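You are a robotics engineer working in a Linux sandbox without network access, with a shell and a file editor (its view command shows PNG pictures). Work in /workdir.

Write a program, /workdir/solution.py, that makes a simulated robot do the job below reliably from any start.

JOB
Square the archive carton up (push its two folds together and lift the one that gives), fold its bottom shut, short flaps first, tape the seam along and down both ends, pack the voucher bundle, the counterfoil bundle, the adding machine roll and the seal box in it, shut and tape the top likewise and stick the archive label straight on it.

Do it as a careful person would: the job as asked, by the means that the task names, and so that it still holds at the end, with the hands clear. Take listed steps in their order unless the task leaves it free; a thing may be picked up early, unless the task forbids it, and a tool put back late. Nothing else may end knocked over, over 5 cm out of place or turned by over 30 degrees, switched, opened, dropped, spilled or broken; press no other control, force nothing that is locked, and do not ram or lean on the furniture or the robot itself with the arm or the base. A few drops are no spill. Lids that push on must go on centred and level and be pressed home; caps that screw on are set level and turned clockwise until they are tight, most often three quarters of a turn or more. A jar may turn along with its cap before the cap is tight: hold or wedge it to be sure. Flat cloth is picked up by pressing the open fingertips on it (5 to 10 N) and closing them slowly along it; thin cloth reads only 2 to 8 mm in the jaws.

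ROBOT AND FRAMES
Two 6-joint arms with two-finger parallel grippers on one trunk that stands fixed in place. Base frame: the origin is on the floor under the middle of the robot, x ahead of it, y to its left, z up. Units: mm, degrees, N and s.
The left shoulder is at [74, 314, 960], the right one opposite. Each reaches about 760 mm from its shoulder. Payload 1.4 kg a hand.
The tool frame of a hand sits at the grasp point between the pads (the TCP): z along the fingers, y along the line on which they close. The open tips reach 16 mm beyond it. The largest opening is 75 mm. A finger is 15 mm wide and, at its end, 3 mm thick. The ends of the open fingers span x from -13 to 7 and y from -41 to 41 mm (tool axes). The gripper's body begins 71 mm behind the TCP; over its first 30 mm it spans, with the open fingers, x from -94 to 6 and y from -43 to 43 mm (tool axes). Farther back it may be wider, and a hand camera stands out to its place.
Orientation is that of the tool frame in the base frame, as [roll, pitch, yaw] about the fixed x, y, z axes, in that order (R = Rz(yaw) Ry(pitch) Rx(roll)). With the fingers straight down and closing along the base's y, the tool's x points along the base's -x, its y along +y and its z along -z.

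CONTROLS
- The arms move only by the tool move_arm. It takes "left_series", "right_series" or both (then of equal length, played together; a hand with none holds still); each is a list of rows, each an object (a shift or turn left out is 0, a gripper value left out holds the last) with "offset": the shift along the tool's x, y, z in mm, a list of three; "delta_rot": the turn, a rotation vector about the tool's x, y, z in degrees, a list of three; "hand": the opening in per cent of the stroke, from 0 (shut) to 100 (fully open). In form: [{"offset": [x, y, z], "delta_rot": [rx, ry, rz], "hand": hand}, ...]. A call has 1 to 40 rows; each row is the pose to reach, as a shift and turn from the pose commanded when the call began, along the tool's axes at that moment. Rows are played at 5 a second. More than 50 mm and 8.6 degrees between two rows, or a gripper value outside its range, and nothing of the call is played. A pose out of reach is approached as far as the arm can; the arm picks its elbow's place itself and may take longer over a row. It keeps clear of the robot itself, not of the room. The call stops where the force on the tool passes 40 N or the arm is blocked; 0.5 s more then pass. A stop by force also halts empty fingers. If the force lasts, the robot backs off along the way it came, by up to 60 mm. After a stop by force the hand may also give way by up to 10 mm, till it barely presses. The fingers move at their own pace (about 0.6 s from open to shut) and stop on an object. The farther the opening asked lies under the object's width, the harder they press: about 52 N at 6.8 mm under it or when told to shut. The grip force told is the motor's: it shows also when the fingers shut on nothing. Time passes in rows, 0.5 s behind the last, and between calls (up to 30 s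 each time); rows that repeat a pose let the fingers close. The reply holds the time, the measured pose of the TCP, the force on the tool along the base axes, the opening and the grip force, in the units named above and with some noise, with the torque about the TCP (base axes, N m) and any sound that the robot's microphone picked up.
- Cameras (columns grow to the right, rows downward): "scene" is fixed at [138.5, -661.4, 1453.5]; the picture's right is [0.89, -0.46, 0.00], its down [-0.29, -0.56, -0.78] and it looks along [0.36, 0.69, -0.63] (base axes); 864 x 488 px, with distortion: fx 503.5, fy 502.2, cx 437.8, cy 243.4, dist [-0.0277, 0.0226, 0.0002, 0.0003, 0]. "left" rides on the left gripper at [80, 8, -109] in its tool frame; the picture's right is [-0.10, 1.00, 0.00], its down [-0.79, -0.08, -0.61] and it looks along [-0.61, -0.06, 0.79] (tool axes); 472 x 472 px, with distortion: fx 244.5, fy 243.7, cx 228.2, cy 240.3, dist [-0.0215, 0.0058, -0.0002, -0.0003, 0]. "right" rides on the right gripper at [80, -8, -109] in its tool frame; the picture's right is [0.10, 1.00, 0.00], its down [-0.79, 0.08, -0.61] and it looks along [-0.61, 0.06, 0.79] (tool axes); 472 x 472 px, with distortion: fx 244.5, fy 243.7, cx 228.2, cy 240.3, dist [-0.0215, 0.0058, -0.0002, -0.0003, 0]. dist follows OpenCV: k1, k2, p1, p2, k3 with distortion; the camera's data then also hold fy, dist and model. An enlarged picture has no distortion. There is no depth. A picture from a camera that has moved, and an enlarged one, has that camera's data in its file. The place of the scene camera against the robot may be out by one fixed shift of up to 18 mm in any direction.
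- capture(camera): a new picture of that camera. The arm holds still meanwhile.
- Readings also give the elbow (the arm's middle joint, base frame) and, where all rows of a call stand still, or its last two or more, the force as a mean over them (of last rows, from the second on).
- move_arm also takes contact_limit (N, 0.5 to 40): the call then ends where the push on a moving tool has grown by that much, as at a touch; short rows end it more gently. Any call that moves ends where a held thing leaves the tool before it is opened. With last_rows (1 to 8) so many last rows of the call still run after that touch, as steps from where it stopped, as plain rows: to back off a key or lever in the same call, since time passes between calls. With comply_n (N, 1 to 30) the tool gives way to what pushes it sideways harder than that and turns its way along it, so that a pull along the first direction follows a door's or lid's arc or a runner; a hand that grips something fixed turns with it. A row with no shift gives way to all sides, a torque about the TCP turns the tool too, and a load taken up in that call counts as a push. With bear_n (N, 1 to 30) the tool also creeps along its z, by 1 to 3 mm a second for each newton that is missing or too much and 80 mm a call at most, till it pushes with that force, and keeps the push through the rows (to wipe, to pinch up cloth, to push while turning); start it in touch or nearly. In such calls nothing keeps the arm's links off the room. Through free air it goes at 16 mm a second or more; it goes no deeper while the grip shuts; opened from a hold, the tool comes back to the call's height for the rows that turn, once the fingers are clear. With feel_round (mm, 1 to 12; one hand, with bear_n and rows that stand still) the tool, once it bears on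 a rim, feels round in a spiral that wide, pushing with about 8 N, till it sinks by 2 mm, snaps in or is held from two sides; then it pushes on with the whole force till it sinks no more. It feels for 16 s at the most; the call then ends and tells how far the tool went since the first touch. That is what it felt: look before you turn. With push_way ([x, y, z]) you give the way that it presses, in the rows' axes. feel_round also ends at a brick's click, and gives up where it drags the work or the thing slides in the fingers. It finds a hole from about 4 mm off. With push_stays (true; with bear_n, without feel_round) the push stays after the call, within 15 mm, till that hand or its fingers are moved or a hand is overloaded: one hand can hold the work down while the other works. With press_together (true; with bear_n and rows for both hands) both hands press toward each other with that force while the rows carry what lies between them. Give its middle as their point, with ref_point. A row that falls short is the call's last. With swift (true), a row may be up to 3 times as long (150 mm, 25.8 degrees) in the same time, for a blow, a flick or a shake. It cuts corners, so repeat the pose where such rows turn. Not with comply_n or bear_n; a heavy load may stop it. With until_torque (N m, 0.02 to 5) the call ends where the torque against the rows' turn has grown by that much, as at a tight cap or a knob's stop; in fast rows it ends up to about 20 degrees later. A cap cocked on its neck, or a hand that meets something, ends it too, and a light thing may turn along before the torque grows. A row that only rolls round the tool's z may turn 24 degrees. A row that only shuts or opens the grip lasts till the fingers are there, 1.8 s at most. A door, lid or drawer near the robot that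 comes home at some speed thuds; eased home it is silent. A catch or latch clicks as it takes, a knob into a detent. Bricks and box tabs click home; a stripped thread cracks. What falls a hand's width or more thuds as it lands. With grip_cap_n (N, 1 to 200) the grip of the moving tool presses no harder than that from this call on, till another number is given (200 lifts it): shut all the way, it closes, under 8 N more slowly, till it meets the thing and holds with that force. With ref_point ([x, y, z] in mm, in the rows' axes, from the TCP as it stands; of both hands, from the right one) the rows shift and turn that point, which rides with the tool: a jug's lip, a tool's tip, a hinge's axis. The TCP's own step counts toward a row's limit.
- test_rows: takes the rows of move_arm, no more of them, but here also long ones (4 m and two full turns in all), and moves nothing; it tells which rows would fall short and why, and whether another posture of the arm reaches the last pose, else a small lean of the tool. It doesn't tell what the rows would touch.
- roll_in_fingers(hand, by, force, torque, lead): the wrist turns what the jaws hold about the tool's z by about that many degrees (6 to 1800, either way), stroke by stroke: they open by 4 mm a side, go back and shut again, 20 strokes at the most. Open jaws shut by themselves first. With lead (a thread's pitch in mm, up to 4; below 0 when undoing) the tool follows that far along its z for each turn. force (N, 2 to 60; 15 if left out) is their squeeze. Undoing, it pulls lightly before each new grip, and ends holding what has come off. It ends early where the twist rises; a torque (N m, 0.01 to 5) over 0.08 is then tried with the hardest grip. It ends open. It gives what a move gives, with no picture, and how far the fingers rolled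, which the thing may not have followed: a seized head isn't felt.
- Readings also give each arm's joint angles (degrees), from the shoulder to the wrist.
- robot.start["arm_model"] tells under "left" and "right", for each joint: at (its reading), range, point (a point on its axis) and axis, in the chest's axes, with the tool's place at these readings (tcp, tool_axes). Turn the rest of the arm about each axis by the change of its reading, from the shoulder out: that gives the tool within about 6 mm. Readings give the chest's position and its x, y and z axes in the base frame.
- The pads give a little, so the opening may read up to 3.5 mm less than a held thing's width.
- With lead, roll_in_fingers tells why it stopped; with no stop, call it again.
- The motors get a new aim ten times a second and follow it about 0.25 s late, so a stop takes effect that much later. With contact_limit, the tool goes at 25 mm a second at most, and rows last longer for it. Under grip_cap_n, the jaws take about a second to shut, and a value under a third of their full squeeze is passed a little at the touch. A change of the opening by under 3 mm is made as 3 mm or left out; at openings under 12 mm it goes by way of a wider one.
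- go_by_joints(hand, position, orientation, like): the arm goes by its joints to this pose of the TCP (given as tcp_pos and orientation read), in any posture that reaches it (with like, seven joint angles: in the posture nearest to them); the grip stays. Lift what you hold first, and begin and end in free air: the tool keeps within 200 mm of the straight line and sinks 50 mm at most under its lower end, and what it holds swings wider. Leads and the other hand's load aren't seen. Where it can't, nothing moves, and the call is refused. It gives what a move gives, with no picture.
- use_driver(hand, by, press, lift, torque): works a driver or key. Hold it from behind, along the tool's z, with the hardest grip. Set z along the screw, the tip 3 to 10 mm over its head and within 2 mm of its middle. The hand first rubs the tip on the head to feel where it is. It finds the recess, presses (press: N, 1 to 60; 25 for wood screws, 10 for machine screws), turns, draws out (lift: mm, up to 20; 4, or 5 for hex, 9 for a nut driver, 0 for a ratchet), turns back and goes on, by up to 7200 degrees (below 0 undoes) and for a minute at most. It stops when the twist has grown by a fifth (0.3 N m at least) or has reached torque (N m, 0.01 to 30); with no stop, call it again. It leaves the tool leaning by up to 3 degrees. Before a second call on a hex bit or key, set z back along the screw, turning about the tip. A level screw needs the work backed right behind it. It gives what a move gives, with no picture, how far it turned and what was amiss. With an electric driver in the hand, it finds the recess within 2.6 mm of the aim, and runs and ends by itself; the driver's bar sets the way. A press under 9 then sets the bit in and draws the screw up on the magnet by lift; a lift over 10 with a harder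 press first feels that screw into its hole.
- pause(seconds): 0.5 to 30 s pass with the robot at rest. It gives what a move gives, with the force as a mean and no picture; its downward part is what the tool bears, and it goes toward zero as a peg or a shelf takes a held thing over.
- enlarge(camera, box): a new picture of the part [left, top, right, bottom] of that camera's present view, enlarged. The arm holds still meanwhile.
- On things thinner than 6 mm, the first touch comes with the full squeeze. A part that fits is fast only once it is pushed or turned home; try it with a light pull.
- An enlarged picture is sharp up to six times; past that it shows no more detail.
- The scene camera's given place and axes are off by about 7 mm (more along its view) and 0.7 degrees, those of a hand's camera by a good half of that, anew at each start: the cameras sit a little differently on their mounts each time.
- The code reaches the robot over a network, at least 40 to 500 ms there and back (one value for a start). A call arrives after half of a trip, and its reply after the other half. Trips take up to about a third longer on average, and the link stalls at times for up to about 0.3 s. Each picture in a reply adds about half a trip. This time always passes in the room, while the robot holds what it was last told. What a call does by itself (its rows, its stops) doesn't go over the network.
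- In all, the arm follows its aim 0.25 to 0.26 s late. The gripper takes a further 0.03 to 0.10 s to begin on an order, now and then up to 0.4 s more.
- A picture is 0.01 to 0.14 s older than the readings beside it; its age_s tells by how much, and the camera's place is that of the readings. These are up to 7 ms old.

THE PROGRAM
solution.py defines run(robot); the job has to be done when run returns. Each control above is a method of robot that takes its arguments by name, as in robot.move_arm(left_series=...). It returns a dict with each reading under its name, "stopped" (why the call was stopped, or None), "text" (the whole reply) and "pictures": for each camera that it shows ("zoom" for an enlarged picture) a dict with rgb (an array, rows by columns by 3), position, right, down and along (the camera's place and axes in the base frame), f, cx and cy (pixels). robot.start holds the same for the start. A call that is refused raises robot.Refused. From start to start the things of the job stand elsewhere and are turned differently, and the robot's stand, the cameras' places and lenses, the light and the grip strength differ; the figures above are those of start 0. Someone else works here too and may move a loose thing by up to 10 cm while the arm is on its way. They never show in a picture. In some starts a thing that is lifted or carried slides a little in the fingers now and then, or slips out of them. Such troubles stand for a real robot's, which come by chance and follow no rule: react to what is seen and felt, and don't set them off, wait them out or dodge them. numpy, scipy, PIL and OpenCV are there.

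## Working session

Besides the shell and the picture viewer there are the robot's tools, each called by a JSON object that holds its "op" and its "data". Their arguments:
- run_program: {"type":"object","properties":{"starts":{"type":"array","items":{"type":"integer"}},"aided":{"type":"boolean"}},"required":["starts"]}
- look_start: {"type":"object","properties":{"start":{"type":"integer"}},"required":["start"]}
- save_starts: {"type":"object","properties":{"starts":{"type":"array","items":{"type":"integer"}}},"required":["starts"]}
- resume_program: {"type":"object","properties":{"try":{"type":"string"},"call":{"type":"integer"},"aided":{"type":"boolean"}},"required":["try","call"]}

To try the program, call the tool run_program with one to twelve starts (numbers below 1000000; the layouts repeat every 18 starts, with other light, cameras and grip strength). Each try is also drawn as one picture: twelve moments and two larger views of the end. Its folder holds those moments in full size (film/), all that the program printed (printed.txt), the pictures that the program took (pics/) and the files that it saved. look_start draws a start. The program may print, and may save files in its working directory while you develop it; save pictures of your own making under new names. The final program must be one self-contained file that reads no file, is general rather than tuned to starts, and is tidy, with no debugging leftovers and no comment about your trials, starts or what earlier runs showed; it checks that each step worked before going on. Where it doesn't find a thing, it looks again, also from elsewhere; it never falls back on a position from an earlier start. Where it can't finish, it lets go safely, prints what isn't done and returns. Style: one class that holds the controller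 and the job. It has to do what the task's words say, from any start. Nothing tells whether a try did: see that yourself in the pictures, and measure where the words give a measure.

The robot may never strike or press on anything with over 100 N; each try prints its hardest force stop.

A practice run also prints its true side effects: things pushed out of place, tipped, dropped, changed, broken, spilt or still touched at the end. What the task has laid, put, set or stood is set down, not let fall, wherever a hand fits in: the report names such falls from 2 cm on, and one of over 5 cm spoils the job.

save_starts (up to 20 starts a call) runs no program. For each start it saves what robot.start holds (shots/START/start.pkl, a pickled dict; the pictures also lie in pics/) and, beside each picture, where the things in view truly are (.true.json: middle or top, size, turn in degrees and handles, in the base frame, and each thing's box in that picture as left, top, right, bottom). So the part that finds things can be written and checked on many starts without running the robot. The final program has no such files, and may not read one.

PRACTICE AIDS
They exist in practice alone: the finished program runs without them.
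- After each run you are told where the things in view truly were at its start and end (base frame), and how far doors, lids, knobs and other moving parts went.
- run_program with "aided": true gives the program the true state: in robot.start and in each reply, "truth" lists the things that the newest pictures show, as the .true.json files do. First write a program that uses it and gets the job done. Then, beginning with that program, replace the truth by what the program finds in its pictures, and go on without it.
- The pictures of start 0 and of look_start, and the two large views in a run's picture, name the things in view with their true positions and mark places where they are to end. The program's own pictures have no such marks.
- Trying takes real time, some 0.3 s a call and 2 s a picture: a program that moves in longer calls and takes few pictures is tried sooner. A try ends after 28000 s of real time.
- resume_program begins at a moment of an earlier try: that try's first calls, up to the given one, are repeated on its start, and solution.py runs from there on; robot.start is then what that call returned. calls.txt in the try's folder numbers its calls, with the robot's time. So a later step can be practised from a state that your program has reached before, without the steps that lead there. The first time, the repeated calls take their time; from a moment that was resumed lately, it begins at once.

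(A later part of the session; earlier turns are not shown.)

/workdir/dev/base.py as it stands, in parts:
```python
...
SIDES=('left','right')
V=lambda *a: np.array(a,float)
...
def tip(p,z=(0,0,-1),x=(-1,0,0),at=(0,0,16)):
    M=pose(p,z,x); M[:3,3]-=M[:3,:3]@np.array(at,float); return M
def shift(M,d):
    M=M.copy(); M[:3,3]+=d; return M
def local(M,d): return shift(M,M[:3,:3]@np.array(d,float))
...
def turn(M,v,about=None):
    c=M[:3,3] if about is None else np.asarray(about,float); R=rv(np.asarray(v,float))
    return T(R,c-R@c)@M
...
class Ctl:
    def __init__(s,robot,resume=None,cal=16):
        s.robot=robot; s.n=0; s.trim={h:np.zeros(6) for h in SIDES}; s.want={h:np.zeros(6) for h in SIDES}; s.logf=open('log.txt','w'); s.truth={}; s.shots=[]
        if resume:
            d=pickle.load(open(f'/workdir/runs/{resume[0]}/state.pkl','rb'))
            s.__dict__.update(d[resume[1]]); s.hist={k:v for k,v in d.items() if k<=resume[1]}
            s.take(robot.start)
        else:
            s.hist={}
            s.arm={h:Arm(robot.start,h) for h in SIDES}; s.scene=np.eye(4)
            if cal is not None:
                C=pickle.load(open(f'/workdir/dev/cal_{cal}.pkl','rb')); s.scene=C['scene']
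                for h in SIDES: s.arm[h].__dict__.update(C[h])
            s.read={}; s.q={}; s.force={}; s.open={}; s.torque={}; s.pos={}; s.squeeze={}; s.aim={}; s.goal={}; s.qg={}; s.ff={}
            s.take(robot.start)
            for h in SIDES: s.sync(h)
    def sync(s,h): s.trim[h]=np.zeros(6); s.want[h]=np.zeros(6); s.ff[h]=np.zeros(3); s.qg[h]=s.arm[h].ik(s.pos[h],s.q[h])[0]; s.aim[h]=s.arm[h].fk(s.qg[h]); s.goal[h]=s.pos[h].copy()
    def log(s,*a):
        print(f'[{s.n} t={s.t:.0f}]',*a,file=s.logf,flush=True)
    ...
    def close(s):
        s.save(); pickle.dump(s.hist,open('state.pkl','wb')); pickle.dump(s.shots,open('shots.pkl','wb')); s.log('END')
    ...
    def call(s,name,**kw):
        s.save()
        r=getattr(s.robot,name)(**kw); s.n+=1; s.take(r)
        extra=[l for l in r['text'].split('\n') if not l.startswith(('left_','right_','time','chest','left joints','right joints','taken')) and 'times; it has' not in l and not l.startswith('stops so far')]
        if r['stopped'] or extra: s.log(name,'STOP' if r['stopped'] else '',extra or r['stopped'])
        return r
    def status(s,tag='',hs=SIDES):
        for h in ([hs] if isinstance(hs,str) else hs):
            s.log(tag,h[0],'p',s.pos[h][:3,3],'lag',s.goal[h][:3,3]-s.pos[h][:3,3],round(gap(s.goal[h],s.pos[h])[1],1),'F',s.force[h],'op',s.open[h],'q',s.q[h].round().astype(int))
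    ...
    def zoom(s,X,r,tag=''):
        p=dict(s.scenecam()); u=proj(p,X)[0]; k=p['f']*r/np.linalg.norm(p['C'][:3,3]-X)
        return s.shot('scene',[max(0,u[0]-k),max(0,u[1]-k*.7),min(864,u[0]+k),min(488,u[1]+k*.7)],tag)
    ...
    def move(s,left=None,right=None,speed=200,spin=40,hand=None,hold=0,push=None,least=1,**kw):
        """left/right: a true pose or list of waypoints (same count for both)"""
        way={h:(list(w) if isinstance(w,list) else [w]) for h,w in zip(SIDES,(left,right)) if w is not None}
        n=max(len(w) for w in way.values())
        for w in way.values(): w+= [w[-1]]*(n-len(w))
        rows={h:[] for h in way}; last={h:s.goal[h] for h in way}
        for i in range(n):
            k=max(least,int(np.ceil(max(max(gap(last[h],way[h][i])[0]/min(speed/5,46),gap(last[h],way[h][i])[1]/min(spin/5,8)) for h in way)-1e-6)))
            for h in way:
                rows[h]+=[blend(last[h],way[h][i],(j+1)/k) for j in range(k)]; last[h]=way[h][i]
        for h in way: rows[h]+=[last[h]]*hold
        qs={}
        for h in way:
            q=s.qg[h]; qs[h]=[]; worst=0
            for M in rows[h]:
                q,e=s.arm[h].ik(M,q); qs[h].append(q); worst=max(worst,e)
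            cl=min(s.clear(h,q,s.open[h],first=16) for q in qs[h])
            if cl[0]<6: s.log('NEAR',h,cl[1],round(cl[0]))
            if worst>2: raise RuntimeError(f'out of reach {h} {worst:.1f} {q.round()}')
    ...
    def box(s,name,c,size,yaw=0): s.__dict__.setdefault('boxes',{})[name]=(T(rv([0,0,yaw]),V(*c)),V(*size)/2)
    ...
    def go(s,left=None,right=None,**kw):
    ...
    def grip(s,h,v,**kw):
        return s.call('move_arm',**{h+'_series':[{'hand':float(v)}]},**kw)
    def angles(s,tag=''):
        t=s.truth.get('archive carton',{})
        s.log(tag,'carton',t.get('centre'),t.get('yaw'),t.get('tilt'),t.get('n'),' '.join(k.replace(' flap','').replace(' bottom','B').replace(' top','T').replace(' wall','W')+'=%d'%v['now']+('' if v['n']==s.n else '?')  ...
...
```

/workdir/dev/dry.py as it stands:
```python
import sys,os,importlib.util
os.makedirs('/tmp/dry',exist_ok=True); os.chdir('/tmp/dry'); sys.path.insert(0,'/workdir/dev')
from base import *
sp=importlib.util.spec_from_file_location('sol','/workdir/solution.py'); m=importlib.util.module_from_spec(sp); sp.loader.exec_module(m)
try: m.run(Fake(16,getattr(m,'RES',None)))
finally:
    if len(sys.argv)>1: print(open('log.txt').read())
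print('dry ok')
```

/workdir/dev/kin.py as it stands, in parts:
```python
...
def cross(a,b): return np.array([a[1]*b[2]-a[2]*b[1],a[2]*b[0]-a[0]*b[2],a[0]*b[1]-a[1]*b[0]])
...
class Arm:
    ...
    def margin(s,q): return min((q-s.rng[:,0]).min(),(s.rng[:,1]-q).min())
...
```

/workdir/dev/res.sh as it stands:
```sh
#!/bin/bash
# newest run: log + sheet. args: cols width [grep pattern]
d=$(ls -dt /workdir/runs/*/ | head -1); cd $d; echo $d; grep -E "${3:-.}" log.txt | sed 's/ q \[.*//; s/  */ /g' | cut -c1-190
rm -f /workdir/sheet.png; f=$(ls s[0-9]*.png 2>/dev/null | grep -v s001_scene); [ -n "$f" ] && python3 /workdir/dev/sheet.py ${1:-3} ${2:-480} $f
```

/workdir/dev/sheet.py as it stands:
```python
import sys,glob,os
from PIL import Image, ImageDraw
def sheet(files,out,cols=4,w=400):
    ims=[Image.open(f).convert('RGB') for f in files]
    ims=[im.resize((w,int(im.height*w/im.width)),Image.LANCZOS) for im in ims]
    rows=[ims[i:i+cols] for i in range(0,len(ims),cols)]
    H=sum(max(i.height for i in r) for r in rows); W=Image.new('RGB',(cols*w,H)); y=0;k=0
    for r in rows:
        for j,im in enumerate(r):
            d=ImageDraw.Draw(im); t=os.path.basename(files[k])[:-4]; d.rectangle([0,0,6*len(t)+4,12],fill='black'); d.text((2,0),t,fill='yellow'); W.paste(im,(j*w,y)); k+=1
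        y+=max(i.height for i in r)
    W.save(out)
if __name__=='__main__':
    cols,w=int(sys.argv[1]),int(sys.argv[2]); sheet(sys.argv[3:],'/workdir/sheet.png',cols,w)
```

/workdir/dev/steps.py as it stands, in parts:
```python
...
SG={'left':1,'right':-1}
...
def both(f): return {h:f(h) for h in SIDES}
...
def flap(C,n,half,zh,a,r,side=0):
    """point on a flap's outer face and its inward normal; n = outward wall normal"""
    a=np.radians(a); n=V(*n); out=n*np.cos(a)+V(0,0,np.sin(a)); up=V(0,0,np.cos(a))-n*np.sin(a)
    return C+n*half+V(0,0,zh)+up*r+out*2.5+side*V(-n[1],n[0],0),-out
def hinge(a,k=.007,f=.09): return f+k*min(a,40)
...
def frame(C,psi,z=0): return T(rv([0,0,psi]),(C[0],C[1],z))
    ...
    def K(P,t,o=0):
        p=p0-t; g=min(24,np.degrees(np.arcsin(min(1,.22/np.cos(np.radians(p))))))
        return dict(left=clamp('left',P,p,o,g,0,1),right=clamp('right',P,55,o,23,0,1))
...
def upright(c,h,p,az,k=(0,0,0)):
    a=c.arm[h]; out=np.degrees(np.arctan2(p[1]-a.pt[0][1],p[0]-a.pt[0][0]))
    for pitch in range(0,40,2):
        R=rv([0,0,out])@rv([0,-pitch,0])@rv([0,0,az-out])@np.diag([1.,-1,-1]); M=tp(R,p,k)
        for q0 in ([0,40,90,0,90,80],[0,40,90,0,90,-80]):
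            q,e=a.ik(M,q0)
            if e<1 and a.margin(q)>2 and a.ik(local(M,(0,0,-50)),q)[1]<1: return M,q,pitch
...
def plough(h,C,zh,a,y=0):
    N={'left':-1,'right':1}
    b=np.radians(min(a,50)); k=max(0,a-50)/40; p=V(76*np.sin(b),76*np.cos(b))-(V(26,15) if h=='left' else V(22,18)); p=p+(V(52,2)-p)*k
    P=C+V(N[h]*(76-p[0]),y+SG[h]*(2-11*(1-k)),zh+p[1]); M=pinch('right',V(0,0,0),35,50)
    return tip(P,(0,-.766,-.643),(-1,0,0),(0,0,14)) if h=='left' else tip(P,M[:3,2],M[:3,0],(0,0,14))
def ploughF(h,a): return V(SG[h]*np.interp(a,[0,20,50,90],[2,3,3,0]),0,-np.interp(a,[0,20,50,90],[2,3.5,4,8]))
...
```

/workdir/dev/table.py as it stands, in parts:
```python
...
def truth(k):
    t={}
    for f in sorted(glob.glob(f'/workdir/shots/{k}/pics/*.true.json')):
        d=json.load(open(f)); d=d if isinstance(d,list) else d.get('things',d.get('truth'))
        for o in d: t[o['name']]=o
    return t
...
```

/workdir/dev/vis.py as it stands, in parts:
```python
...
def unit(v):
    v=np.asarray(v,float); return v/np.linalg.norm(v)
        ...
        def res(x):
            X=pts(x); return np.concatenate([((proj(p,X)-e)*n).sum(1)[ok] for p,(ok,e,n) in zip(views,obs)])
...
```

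```bash
cd /workdir
cat >> dev/steps.py <<'E'
def pack(c,C,psi):
    h='left'; a=c.arm[h]; K=frame(C,psi)
    for name,x,y,off,lean,floor,turnby in (('voucher bundle',33,5,10,10,757,0),('counterfoil bundle',-25,5,10,-6,757,0),('adding machine roll',31,12,0,8,785,0),('seal box',-25,8,0,-5,781,90)):
        t=c.truth[name]; size=V(*t['size']); P=V(*t['centre']); yaw=t['yaw']+turnby
        if turnby: size=size[[1,0,2]]
        opts=[o for o in (upright(c,h,P+V(0,0,size[2]/2-3)-rv([0,0,yaw+d])@V(off,0,0),yaw+d) for d in (0,180)) if o]; G,q,pitch=max(opts,key=lambda o:a.margin(o[1])-o[2]*9+min(0,118-abs(o[1][5])-10))
        c.box('carton',C+V(0,0,834),(156,230,168),psi)
        c.go(left=local(G,(0,0,-60)),hand={h:min(100,(size[1]+18)/.75)})
        c.move(left=G,speed=80); c.grip(h,0,grip_cap_n=14); c.status(name,h)
        a.weight=1; c.move(left=local(G,(0,0,-60)),speed=100)
        low=size[2]-3+size[1]/2*np.sin(np.radians(abs(lean)))
        M=lambda up:K@T(rv([0,-lean,0])@rv([0,0,90])@np.diag([1.,-1,-1]),V(x-min(up,80)*np.tan(np.radians(lean)),y,floor+low+up))
        c.go(left=M(165+757-floor)); del c.boxes['carton']
        c.move(left=[M(80),M(10)],speed=120); c.move(left=M(0),speed=40); c.status('in',h); c.angles()
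        c.grip(h,(c.open[h]+9)/.75); a.weight=0
        c.move(left=[M(25),M(80),M(145+757-floor)],speed=150); c.log(c.truth[name]['centre'],c.truth[name]['yaw'],c.truth[name]['tilt']); c.angles()
    c.grip(h,0,grip_cap_n=200)
def shortS(h,C,zh,a,x=0):
    p,n=flap(C+V(x,0,0),(0,SG[h],0),111.5,zh,a,58); l=np.radians(np.interp(a,[100,150],[38,14]))
    return tip(p,(.15,-SG[h]*np.sin(l),-np.cos(l)),(0,SG[h],0),(np.interp(a,[60,100],[0,5]),0,14))
def topfold(c,C,zh=839):
    S=lambda h,a:shortS(h,C,zh,a,-25*(h=='left')*min(1,a/60))
    F=lambda h,a:flap(C,(0,SG[h],0),111.5,zh,a,58)[1]*(hinge(a)/.058 if a<110 else 3.5)
    c.box('carton',C+V(0,0,834),(156,230,168))
    c.go(**both(lambda h:shift(S(h,0),(0,SG[h]*30,0))),hand={'left':0,'right':0}); del c.boxes['carton']
    c.move(**both(lambda h:S(h,0)),speed=60); last=0
    for a in (20,45,70,95):
        c.move(**both(lambda h:[S(h,x) for x in np.linspace(last,a,4)[1:]]),speed=50,push=both(lambda h:F(h,a))); last=a
    c.angles(a); h='right'
    for a in (122,140,157):
        c.move(right=[S(h,x) for x in np.linspace(last,a,4)[1:]],speed=50,push={h:F(h,a)}); last=a; c.angles(a)
    c.status(); c.move(right=[S(h,x) for x in (120,100,80,55)]+[shift(S(h,55),(0,-40,50))],speed=100,push=False); c.angles('free')
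    R=lambda a:plough('right',C,zh+4,a,-25*(1-max(0,a-50)/40*.4))
    c.box('carton',C+V(0,0,834),(156,230,168)); c.go(right=shift(R(0),(10,0,22))); del c.boxes['carton']; c.move(right=R(0),speed=60)
    for a in (15,32,50,70,90):
        c.move(right=R(a),speed=50,push={'right':ploughF('right',a)}); c.status(a,'right'); c.angles()
    c.zoom(C+V(0,0,850),230,'far')
    c.move(left=[shift(c.goal['left'],(0,5,15)),shift(c.goal['left'],(0,30,70))],push={'left':(0,0,0)}); c.angles('left out')
    L=lambda a:plough('left',C,zh+4,a,8)
    c.box('carton',C+V(0,0,834),(156,230,168)); c.go(left=shift(L(0),(-10,0,22))); del c.boxes['carton']; c.move(left=L(0),speed=60)
    for a in (15,32,50,70,90):
        c.move(left=L(a),speed=50,push={'left':ploughF('left',a)}); c.status(a,'left'); c.angles()
    c.zoom(C+V(0,0,850),230,'near')
    c.move(left=[L(x) for x in (70,50,35)]+[shift(L(35),(0,60,40))],right=[R(x) for x in (70,50,35)]+[shift(R(35),(0,-60,40))],speed=100,push=False); c.angles('free')
    c.zoom(C+V(0,0,850),230,'free')
E
cat > solution.py <<'E'
import sys
sys.path.insert(0,'/workdir/dev')
from steps import *
RES=('065_start16',144)
def run(robot):
    c=Ctl(robot,RES)
    try:
        C=V(407,-8,0)
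        pack(c,C,0); del c.boxes['goods']
        topfold(c,C)
    finally: c.close()
E
python3 dev/dry.py v 2>&1 | grep -E "NEAR|dry|Error"
```

```text
[154 t=30] NEAR left leaflet -19
[156 t=32] NEAR left leaflet -9
  File "/workdir/dev/dry.py", line 5, in <module>
    raise RuntimeError(f'unreachable {h} {M[:3,3]} {e:.1f} {q.round()}')
RuntimeError: unreachable left [390.4  -3.  945.3] 92.0 [ 47.  52.  35.  88.  87. -46.]
```

```bash
cd /workdir; python3 - <<'E'
s=open('dev/steps.py').read()
old=s[s.rindex("        M=lambda up:K@T(rv([0,-lean,0])"):s.rindex("        c.move(left=[M(80),M(10)]")]
new='''        M=lambda up:tilted(c,h,K@T(rv([0,-lean,0])@rv([0,0,90])@np.diag([1.,-1,-1]),V(x-min(up,80)*np.tan(np.radians(lean)),y,floor+low+up)),1)
        c.go(left=M(190+757-floor)); del c.boxes['carton']
'''
s=s.replace(old,new).replace("c.move(left=[M(80),M(10)],speed=120)","c.move(left=[M(u) for u in (150+757-floor,110,70,40,10)],speed=120)").replace("c.move(left=[M(25),M(80),M(145+757-floor)],speed=150)","c.move(left=[M(u) for u in (25,70,110,150+757-floor)],speed=150)")
s+='''def tilted(c,h,M,say=0):
    a=c.arm[h]; p=M[:3,3]; out=unit((p-a.pt[0])*(1,1,0)); q=None
    for pitch in range(0,50,2):
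        N=turn(M,np.cross(out,(0,0,1))*pitch); q,e=a.ik(N,q)
        if e<1 and a.margin(q)>1:
            if say and pitch: c.log('tilt',p,pitch)
            return N
'''
open('dev/steps.py','w').write(s)
E
python3 dev/dry.py v 2>&1 | grep -E "NEAR|dry|Error|tilt"
```

```text
[148 t=12] tilt [425.9  -3.  976.3] 2
[154 t=29] NEAR left leaflet -19
[156 t=32] NEAR left leaflet -9
[157 t=33] tilt [390.4  -3.  970.3] 8
[158 t=38] tilt [390.4  -3.  930.3] 4
[161 t=43] tilt [390.4  -3.  930.3] 4
[166 t=56] tilt [426.8   4.  985.7] 4
[175 t=77] tilt [389.    0.  975.7] 8
[176 t=82] tilt [389.    0.  935.7] 2
[179 t=87] tilt [389.    0.  935.7] 2
dry ok
```

{"op": "resume_program", "data": {"try": "065_start16", "call": 144, "aided": true}}

```text
start 16: the program ran to its end; ended at 504 s after 66 calls; force stops 0; side effects: archive carton front top is still touched; picture: runs/067_start16/film.png
truly, at the start (base frame, mm): archive carton middle [480.0, -10.0, 752.0], turned -90.0 degrees; voucher bundle middle [394.0, 282.0, 776.0], turned -99.0 degrees; archive carton inside top [440.0, -10.0, 828.0], turned -90.0 degrees; counterfoil bundle middle [590.0, 251.0, 774.0], turned -99.0 degrees; adding machine roll middle [499.0, 310.0, 781.0], turned -99.0 degrees; seal box middle [485.0, 223.0, 777.0], turned -99.0 degrees; archive label middle [413.0, -400.0, 837.0], turned -90.0 degrees; label feeder middle [439.0, -400.0, 799.0], turned -90.0 degrees; tape board middle [495.0, -470.0, 764.0], turned -90.0 degrees; red tape gun middle [559.0, -472.0, 791.0], turned -90.0 degrees; archive carton right bottom flap middle [400.0, -195.0, 754.0], turned to -0.0 degrees (shut 90.0, open 0.0); archive carton back bottom flap middle [396.0, -160.0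, 761.0], turned to 0.0 degrees (shut 90.0, open 0.0); goods board middle [495.0, 266.0, 764.0], turned -99.0 degrees; archive carton back wall middle [480.0, -160.0, 761.0], turned to 178.0 degrees (shut 90.0, open 0.0)
truly, at the end (base frame, mm): archive carton middle [489.0, -10.0, 797.0], turned -90.0 degrees; voucher bundle middle [449.0, 6.0, 771.0], turned 90.0 degrees; counterfoil bundle middle [389.0, 5.0, 768.0], turned -90.0 degrees; adding machine roll middle [450.0, 3.0, 804.0], turned 90.0 degrees; seal box middle [387.0, -1.0, 795.0], turned 179.0 degrees; archive label middle [413.0, -400.0, 837.0], turned -90.0 degrees; archive carton right top flap middle [410.0, -86.0, 844.0], turned to 82.6 degrees (shut 90.0, open 0.0); archive carton front top flap middle [467.0, -10.0, 874.0], turned to 35.7 degrees (shut 90.0, open 0.0); archive carton back top flap middle [336.0, -15.0, 881.0], turned to 1.4 degrees (shut 90.0, open 0.0); archive carton right wall middle [411.0, -124.0, 797.0], turned to 87.8 degrees (shut 90.0, open 0.0); archive carton left top flap middle [414.0, 61.0, 840.0], turned to 88.1 degrees (shut 90.0, open 0.0); archive carton right bottom flap middle [410.0, -86.0, 755.0], turned to 89.8 degrees (shut 90.0, open 0.0); archive carton back wall middle [335.0, -15.0, 797.0], turned to 92.2 degrees (shut 90.0, open 0.0); archive carton left wall middle [413.0, 99.0, 797.0], turned to 87.8 degrees (shut 90.0, open 0.0); archive carton front bottom flap middle [451.0, -10.0, 752.0], turned to 90.1 degrees (shut 90.0, open 0.0); archive carton back bottom flap middle [373.0, -15.0, 752.0], turned to 90.1 degrees (shut 90.0, open 0.0)
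truly, parts that move: archive carton right bottom flap turns from 90 (shut) to 0 (open) degrees: -0 at the start, -0 to 90 on the way, 89.8 at the end; archive carton back bottom flap turns from 90 (shut) to 0 (open) degrees: 0 at the start, 0 to 90.3 on the way, 90.1 at the end; archive carton back wall turns from 90 (shut) to 0 (open) degrees: 178 at the start, 92.2 to 178 on the way, 92.2 at the end; archive carton left wall turns from 90 (shut) to 0 (open) degrees: 87.8 at the start, 87.8 to 87.8 on the way, 87.8 at the end; archive carton right wall turns from 90 (shut) to 0 (open) degrees: 87.8 at the start, 87.8 to 87.8 on the way, 87.8 at the end; archive carton right top flap turns from 90 (shut) to 0 (open) degrees: -0 at the start, -0 to 153.7 on the way, 82.6 at the end; archive carton left top flap turns from 90 (shut) to 0 (open) degrees: -0 at the start, -1.5 to 100.8 on the way, 88.1 at the end; archive carton front bottom flap turns from 90 (shut) to 0 (open) degrees: 90.3 at the start, 90.1 to 90.3 on the way, 90.1 at the end
```

```bash
cd /workdir; bash dev/res.sh 3 520 | sed 's/backB=[0-9?]* //; s/frontB=[0-9?]* //; s/leftB=[0-9?]* //; s/rightB=[0-9?]* //; s/[a-z]*W=[0-9?]*//g' | tail -75
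```

```text
/workdir/runs/067_start16/
[147 t=364] voucher bundle l p [396.3 292.3 787.7] lag [-0.8 -0.4 -0.7] 0.2 F [ 0.6 -0.1 0.5] op 50.0
[148 t=366] tilt [425.9 -3. 976.3] 2
[151 t=377] in l p [440.6 -4.5 787.4] lag [-0.7 1.5 -1.1] 0.3 F [ 0. -0.1 -0.3] op 50.0
[151 t=377] carton [483.0, -8.0, 797.0] -90.0 90 151 backT=1?  frontT=0 leftT=0?  rightT=0 
[153 t=381] [441.0, 8.0, 771.0] 91.0 0
[153 t=381] carton [483.0, -8.0, 797.0] -90.0 90 153 backT=1  frontT=0 leftT=-1  rightT=0 
[154 t=386] NEAR left leaflet -19
[156 t=390] counterfoil bundle l p [587.5 241.6 783.1] lag [ 0.9 -0.5 -0.1] 0.2 F [-0.6 -0.1 0.2] op 43.9
[156 t=390] NEAR left leaflet -9
[157 t=391] tilt [390.4 -3. 970.3] 8
[158 t=396] tilt [390.4 -3. 930.3] 4
[160 t=400] in l p [384.8 -4.4 785. ] lag [-2.8 1.4 -4.7] 0.8 F [ 1.6 -1.8 0.3] op 43.9
[160 t=400] carton [483.0, -8.0, 797.0] -90.0 90 160 backT=1  frontT=0? leftT=-1?  rightT=0 
[161 t=401] tilt [390.4 -3. 930.3] 4
[162 t=404] [383.0, 6.0, 768.0] -90.0 3
[162 t=404] carton [483.0, -8.0, 797.0] -90.0 90 162 backT=1  frontT=0 leftT=-1  rightT=0 
[165 t=414] adding machine roll l p [499.3 309.4 797.4] lag [-0.3 0.6 -0.4] 0.2 F [ 0.2 -0.2 0.1] op 52.4
[166 t=416] tilt [426.8 4. 985.7] 4
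[169 t=426] in l p [439.1 2.5 827.1] lag [-1.1 1.5 -3.4] 0.7 F [-1.1 -0.2 0.3] op 52.4
[169 t=426] carton [483.0, -8.0, 797.0] -90.0 90 169 backT=1?  frontT=0 leftT=-1  rightT=0 
[171 t=429] [439.0, 5.0, 804.0] 92.0 0
[171 t=429] carton [483.0, -8.0, 797.0] -90.0 90 171 backT=1  frontT=0 leftT=-1  rightT=0 
[174 t=438] seal box l p [484.6 223. 787.9] lag [ 0.4 -0. 1.1] 0.3 F [-0.9 0. -0.1] op 39.4
[175 t=440] tilt [389. 0. 975.7] 8
[176 t=445] tilt [389. 0. 935.7] 2
[178 t=449] in l p [384.4 -1. 812.8] lag [-2.4 1.1 -3. ] 0.5 F [ 1.9 -0.3 -0.5] op 39.4
[178 t=449] carton [483.0, -8.0, 797.0] -90.0 90 178 backT=1  frontT=0? leftT=-1  rightT=0 
[179 t=450] tilt [389. 0. 935.7] 2
[180 t=452] [381.0, 0.0, 795.0] 180.0 3
[180 t=452] carton [483.0, -8.0, 797.0] -90.0 90 180 backT=1  frontT=0 leftT=-1  rightT=0 
[187 t=464] 95 carton [483.0, -8.0, 797.0] -90.0 90 187 backT=1  frontT=0? leftT=91  rightT=105 
[188 t=466] 122 carton [483.0, -8.0, 797.0] -90.0 90 188 backT=1  frontT=0? leftT=91  rightT=120 
[189 t=467] 140 carton [483.0, -8.0, 797.0] -90.0 90 189 backT=1  frontT=0? leftT=91  rightT=138 
[190 t=469] 157 carton [483.0, -8.0, 797.0] -90.0 90 190 backT=1  frontT=0? leftT=91  rightT=153 
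[190 t=469] l p [387.1 61.9 857.2] lag [ -7.6 -11.4 -7.2] 2.8 F [ 0.3 5. 11.6] op 0.0
[190 t=469] r p [404.5 -95.7 801. ] lag [0.2 2.7 0.2] 0.4 F [-0.2 2.6 1.4] op 0.0
[191 t=472] free carton [483.0, -8.0, 797.0] -90.0 90 191 backT=-2  frontT=0 leftT=100  rightT=80 
[194 t=478] 15 r p [487.2 -34. 912.4] lag [-7.1 -0.7 -6.6] 1.5 F [ 3.8 -0.1 3.9] op 0.0
[194 t=478] carton [483.0, -8.0, 797.0] -90.0 90 194 backT=-2  frontT=11 leftT=100  rightT=80 
[195 t=479] 32 r p [470.2 -34.3 907.7] lag [-10.6 -0.5 -10.9] 3.0 F [2.7 0.1 5.2] op 0.0
[195 t=479] carton [483.0, -8.0, 797.0] -90.0 90 195 backT=-2  frontT=24 leftT=100  rightT=80 
[196 t=481] 50 r p [446.8 -33.9 892.8] lag [ -5.2 -0.9 -11.5] 2.8 F [2.4 0.4 4.6] op 0.0
[196 t=481] carton [483.0, -8.0, 797.0] -90.0 90 196 backT=-3  frontT=45 leftT=100  rightT=84 
[197 t=482] 70 r p [438. -34. 875.1] lag [-4.2 -1.2 -8.3] 1.8 F [1.3 0.3 7.3] op 0.0
[197 t=482] carton [483.0, -8.0, 797.0] -90.0 90 197 backT=-3  frontT=61 leftT=100  rightT=86 
[198 t=484] move_arm STOP ['stopped in row 2 (right hand): the arm was blocked (hand on something outside); the commanded pose is now the measured one']
[198 t=484] 90 r p [448.8 -27.8 887.2] lag [0. 0. 0.] 0.0 F [1.3 0. 2.5] op 0.0
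[198 t=484] carton [483.0, -8.0, 797.0] -90.0 90 198 backT=-1  frontT=53 leftT=92  rightT=85 
[200 t=486] left out carton [483.0, -8.0, 797.0] -90.0 90 200 backT=-1  frontT=54 leftT=88  rightT=85 
[203 t=495] 15 l p [349.8 -4.7 928.1] lag [-25.1 6.4 -17.7] 8.0 F [-1.4 1.1 0. ] op 0.0
[203 t=495] carton [483.0, -8.0, 797.0] -90.0 90 203 backT=1  frontT=54 leftT=88  rightT=85 
[204 t=496] 32 l p [372.7 -2.7 917.4] lag [-27.4 4.5 -16. ] 8.5 F [-0.1 0.2 0.7] op 0.0
[204 t=496] carton [483.0, -8.0, 797.0] -90.0 90 204 backT=1  frontT=54 leftT=88  rightT=85 
[205 t=497] 50 l p [391.6 -3.2 902.6] lag [-28.3 4.9 -16.7] 8.2 F [-0.6 0.6 0.6] op 0.0
[205 t=497] carton [483.0, -8.0, 797.0] -90.0 90 205 backT=1  frontT=54 leftT=88  rightT=85 
[206 t=499] 70 l p [392.8 2.9 880.7] lag [-19.7 4.3 -10.8] 5.8 F [-3.2 1.1 1.3] op 0.0
[206 t=499] carton [483.0, -8.0, 797.0] -90.0 90 206 backT=1  frontT=55 leftT=88  rightT=86 
[207 t=500] 90 l p [391.6 3.3 870. ] lag [ -8.6 9.4 -16. ] 3.8 F [-4.1 2.5 5.8] op 0.0
[207 t=500] carton [489.0, -10.0, 797.0] -90.0 90 207 backT=1  frontT=65 leftT=89  rightT=87 
[209 t=503] free carton [489.0, -10.0, 797.0] -90.0 90 209 backT=1  frontT=35 leftT=88  rightT=82 
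[210 t=503] END
```

View /workdir/sheet.png

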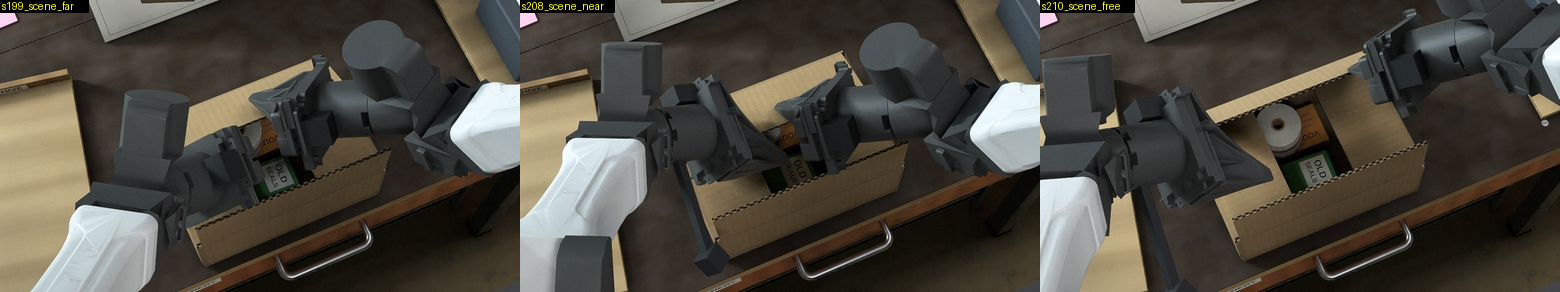

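```bash
cd /workdir
python3 - <<'E'
s=open('/workdir/dev/base.py').read()
s=s.replace("""            for h in way:
                if r['stopped']: s.sync(h)
                else:""","""            for h in SIDES:
                if r['stopped']: s.sync(h)
                elif h in way:""")
open('/workdir/dev/base.py','w').write(s)
s=open('/workdir/dev/steps.py').read()
i=s.rindex("def topfold"); j=s.index("def tilted")
s=s[:i]+'''def topfold(c,C,zh=839):
    S=lambda h,a:shortS(h,C,zh,a,-2)
    F=lambda h,a:flap(C,(0,SG[h],0),111.5,zh,a,58)[1]*(hinge(a)/.058 if a<110 else 3.5)
    c.box('carton',C+V(0,0,834),(156,230,168))
    c.go(**both(lambda h:shift(S(h,0),(0,SG[h]*30,0))),hand={'left':0,'right':0}); del c.boxes['carton']
    c.move(**both(lambda h:S(h,0)),speed=60); last=0
    for a in (20,45,70,92):
        c.move(**both(lambda h:[S(h,x) for x in np.linspace(last,a,4)[1:]]),speed=50,push=both(lambda h:F(h,a))); last=a
    c.angles(a); h='right'
    for a in (122,142,163):
        c.move(right=[S(h,x) for x in np.linspace(last,a,4)[1:]],speed=50,push={h:F(h,a)},hold=8*(a>150)); last=a; c.angles(a)
    c.status(); c.move(right=[S(h,x) for x in (140,120,100,80,55)]+[shift(S(h,55),(0,-40,50))],speed=100,push={h:(0,0,0)}); c.angles('free')
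    L=lambda h,a:plough(h,C,zh+4,a,-10)
    for h in ('right','left'):
        if h=='left': c.move(left=[shift(c.goal['left'],(0,5,15)),shift(c.goal['left'],(0,30,70))],push={'left':(0,0,0)}); c.angles('left out')
        c.box('carton',C+V(0,0,834),(156,230,168)); c.go(**{h:shift(L(h,0),(-10*SG[h],0,22))}); del c.boxes['carton']; c.move(**{h:L(h,0)},speed=60)
        for a in (15,32,50):
            c.move(**{h:L(h,a)},speed=50,push={h:ploughF(h,a)}); c.status(a,h); c.angles()
    for a in (70,90):
        c.move(**both(lambda h:L(h,a)),speed=50,push=both(lambda h:ploughF(h,a))); c.status(a); c.angles()
    c.zoom(C+V(0,0,850),230,'near'); c.call('pause',seconds=2)
    c.move(**both(lambda h:[L(h,x) for x in (70,50,35)]+[shift(L(h,35),(0,SG[h]*60,40))]),speed=100,push=False); c.angles('free')
    c.zoom(C+V(0,0,850),230,'free')
'''+s[j:]
s=s.replace("return tip(p,(.15,-SG[h]*np.sin(l),-np.cos(l)),(0,SG[h],0),(np.interp(a,[60,100],[0,5]),0,14))","return tip(p,(.03,-SG[h]*np.sin(l),-np.cos(l)),(0,SG[h],0),(np.interp(a,[60,100],[0,5]),0,14))")
open('/workdir/dev/steps.py','w').write(s)
E
cat > solution.py <<'E'
import sys
sys.path.insert(0,'/workdir/dev')
from steps import *
RES=('067_start16',181)
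def run(robot):
    c=Ctl(robot,RES)
    try:
        C=V(407,-10,0)
        del c.boxes['goods']
        topfold(c,C)
    finally: c.close()
E
python3 dev/dry.py v 2>&1 | grep -E "NEAR|dry|Error|tilt"
cat > dev/short.sh <<'E'
#!/bin/bash
bash /workdir/dev/res.sh "$@" | sed 's/backB=[0-9?]* //; s/frontB=[0-9?]* //; s/leftB=[0-9?]* //; s/rightB=[0-9?]* //; s/[a-z]*W=[0-9?]*//g; s/  */ /g; s/, 797.0//'
E
```

```text
  File "/workdir/dev/dry.py", line 5, in <module>
KeyError: 'goods'
```

```bash
cd /workdir; sed -i "s/del c.boxes\['goods'\]/c.boxes.pop('goods',0)/" solution.py; python3 dev/dry.py v 2>&1 | grep -E "NEAR|dry|Error|tilt"
```

```text
dry ok
```

{"op": "resume_program", "data": {"try": "067_start16", "call": 181, "aided": true}}

```text
start 16: the program ran to its end; ended at 505 s after 27 calls; force stops 0; side effects: none; picture: runs/068_start16/film.png
truly, at the start (base frame, mm): archive carton middle [480.0, -10.0, 752.0], turned -90.0 degrees; voucher bundle middle [394.0, 282.0, 776.0], turned -99.0 degrees; archive carton inside top [440.0, -10.0, 828.0], turned -90.0 degrees; counterfoil bundle middle [590.0, 251.0, 774.0], turned -99.0 degrees; adding machine roll middle [499.0, 310.0, 781.0], turned -99.0 degrees; seal box middle [485.0, 223.0, 777.0], turned -99.0 degrees; archive label middle [413.0, -400.0, 837.0], turned -90.0 degrees; label feeder middle [439.0, -400.0, 799.0], turned -90.0 degrees; tape board middle [495.0, -470.0, 764.0], turned -90.0 degrees; red tape gun middle [559.0, -472.0, 791.0], turned -90.0 degrees; archive carton right bottom flap middle [400.0, -195.0, 754.0], turned to -0.0 degrees (shut 90.0, open 0.0); archive carton back bottom flap middle [396.0, -160.0, 761.0], turned to 0.0 degrees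 (shut 90.0, open 0.0); goods board middle [495.0, 266.0, 764.0], turned -99.0 degrees; archive carton back wall middle [480.0, -160.0, 761.0], turned to 178.0 degrees (shut 90.0, open 0.0)
truly, at the end (base frame, mm): archive carton middle [483.0, -8.0, 797.0], turned -90.0 degrees; voucher bundle middle [443.0, 8.0, 771.0], turned 91.0 degrees; archive carton inside top [406.0, -8.0, 758.0], turned -90.0 degrees; counterfoil bundle middle [383.0, 6.0, 768.0], turned -90.0 degrees; adding machine roll middle [445.0, 5.0, 804.0], turned 91.0 degrees; seal box middle [381.0, 0.0, 795.0], turned 180.0 degrees; archive label middle [413.0, -400.0, 837.0], turned -90.0 degrees; archive carton back top flap middle [359.0, -14.0, 867.0], turned to 50.7 degrees (shut 90.0, open 0.0); archive carton front top flap middle [456.0, -8.0, 870.0], turned to 45.5 degrees (shut 90.0, open 0.0); archive carton right top flap middle [405.0, -85.0, 839.0], turned to 90.8 degrees (shut 90.0, open 0.0); archive carton left top flap middle [407.0, 63.0, 840.0], turned to 88.4 degrees (shut 90.0, open 0.0); archive carton back wall middle [330.0, -14.0, 797.0], turned to 92.2 degrees (shut 90.0, open 0.0); archive carton right wall middle [407.0, -123.0, 797.0], turned to 87.8 degrees (shut 90.0, open 0.0); archive carton left wall middle [406.0, 101.0, 797.0], turned to 87.8 degrees (shut 90.0, open 0.0); archive carton right bottom flap middle [405.0, -85.0, 755.0], turned to 89.8 degrees (shut 90.0, open 0.0); archive carton left bottom flap middle [407.0, 63.0, 755.0], turned to 89.8 degrees (shut 90.0, open 0.0)
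truly, parts that move: archive carton right bottom flap turns from 90 (shut) to 0 (open) degrees: -0 at the start, -0 to 90 on the way, 89.8 at the end; archive carton back bottom flap turns from 90 (shut) to 0 (open) degrees: 0 at the start, 0 to 90.3 on the way, 90.1 at the end; archive carton back wall turns from 90 (shut) to 0 (open) degrees: 178 at the start, 92.2 to 178 on the way, 92.2 at the end; archive carton right top flap turns from 90 (shut) to 0 (open) degrees: -0 at the start, -0 to 161.9 on the way, 90.8 at the end; archive carton front top flap turns from 90 (shut) to 0 (open) degrees: 0.1 at the start, -0.4 to 83.1 on the way, 45.5 at the end; archive carton left top flap turns from 90 (shut) to 0 (open) degrees: -0 at the start, -1.5 to 100.8 on the way, 88.4 at the end; archive carton right wall turns from 90 (shut) to 0 (open) degrees: 87.8 at the start, 87.8 to 87.8 on the way, 87.8 at the end; archive carton back top flap turns from 90 (shut) to 0 (open) degrees: 1.2 at the start, 1.2 to 90 on the way, 50.7 at the end
```

```bash
cd /workdir; bash dev/short.sh 2 700 | tail -50
```

```text
/workdir/runs/068_start16/
[187 t=465] 92 carton [483.0, -8.0] -90.0 90 187 backT=1 frontT=0 leftT=100 rightT=100 
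[188 t=466] 122 carton [483.0, -8.0] -90.0 90 188 backT=1 frontT=0? leftT=100 rightT=121 
[189 t=468] 142 carton [483.0, -8.0] -90.0 90 189 backT=1 frontT=0? leftT=100 rightT=141 
[190 t=471] 163 carton [483.0, -8.0] -90.0 90 190 backT=1 frontT=0 leftT=100 rightT=161 
[190 t=471] l p [402.6 51.8 848.9] lag [ 1.8 -2.9 4.1] 0.8 F [ 0.1 -0.7 5.2] op 0.0
[190 t=471] r p [ 403.9 -104. 798.4] lag [0.6 3.3 0.6] 0.8 F [0.3 2.8 0.6] op 0.0
[191 t=474] free carton [483.0, -8.0] -90.0 90 191 backT=1 frontT=0 leftT=100 rightT=90 
[194 t=480] 15 r p [486.5 -21.3 912. ] lag [-6.3 -0.5 -6.2] 1.3 F [3. 1. 5.7] op 0.0
[194 t=480] carton [483.0, -8.0] -90.0 90 194 backT=1 frontT=11 leftT=100 rightT=90 
[195 t=482] 32 r p [470.3 -21.3 908.1] lag [-10.7 -0.4 -11.2] 3.3 F [3.8 0.2 5.7] op 0.0
[195 t=482] carton [483.0, -8.0] -90.0 90 195 backT=1 frontT=24 leftT=100 rightT=90 
[196 t=483] 50 r p [445.6 -21.4 891.4] lag [ -4. -0.4 -10.2] 2.2 F [ 1.6 -1.2 5.4] op 0.0
[196 t=483] carton [483.0, -8.0] -90.0 90 196 backT=1 frontT=46 leftT=100 rightT=90 
[197 t=485] left out carton [483.0, -8.0] -90.0 90 197 backT=1 frontT=49 leftT=88 rightT=90 
[200 t=493] 15 l p [324. -18.5 913.3] lag [ 0.7 0.2 -2.9] 1.0 F [-4.8 1.6 4.9] op 0.0
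[200 t=493] carton [483.0, -8.0] -90.0 90 200 backT=16 frontT=54 leftT=88 rightT=90 
[201 t=494] 32 l p [346.9 -18.1 902.2] lag [-1.7 -0.2 -0.7] 0.9 F [-4.9 2.3 4.1] op 0.0
[201 t=494] carton [483.0, -8.0] -90.0 90 201 backT=36 frontT=55 leftT=88 rightT=90 
[202 t=496] 50 l p [365.4 -17.8 882.9] lag [-2.2 -0.5 3. ] 0.9 F [-4.4 1.2 3.6] op 0.0
[202 t=496] carton [483.0, -8.0] -90.0 90 202 backT=56 frontT=55 leftT=88 rightT=90 
[203 t=497] 70 l p [369. -17.2 875.2] lag [ 4.1 4.4 -5.3] 1.5 F [-2.7 -0.7 6.8] op 0.0
[203 t=497] 70 r p [436.6 -21.9 875.5] lag [-2.9 -5.3 -8.7] 2.2 F [2.9 1.6 5.5] op 0.0
[203 t=497] carton [483.0, -8.0] -90.0 90 203 backT=64 frontT=61 leftT=88 rightT=90 
[204 t=499] 90 l p [373.1 -13.3 855. ] lag [ 9.9 6.1 -1. ] 2.4 F [-2.4 -1.4 7.6] op 0.0
[204 t=499] 90 r p [433.2 -26.8 861. ] lag [-7.3 -6. -8.6] 2.6 F [2.2 2.2 6.7] op 0.0
[204 t=499] carton [483.0, -8.0] -90.0 90 204 backT=90 frontT=78 leftT=89 rightT=90 
[207 t=505] free carton [483.0, -8.0] -90.0 90 207 backT=50 frontT=45 leftT=88 rightT=90 
[208 t=505] END
```

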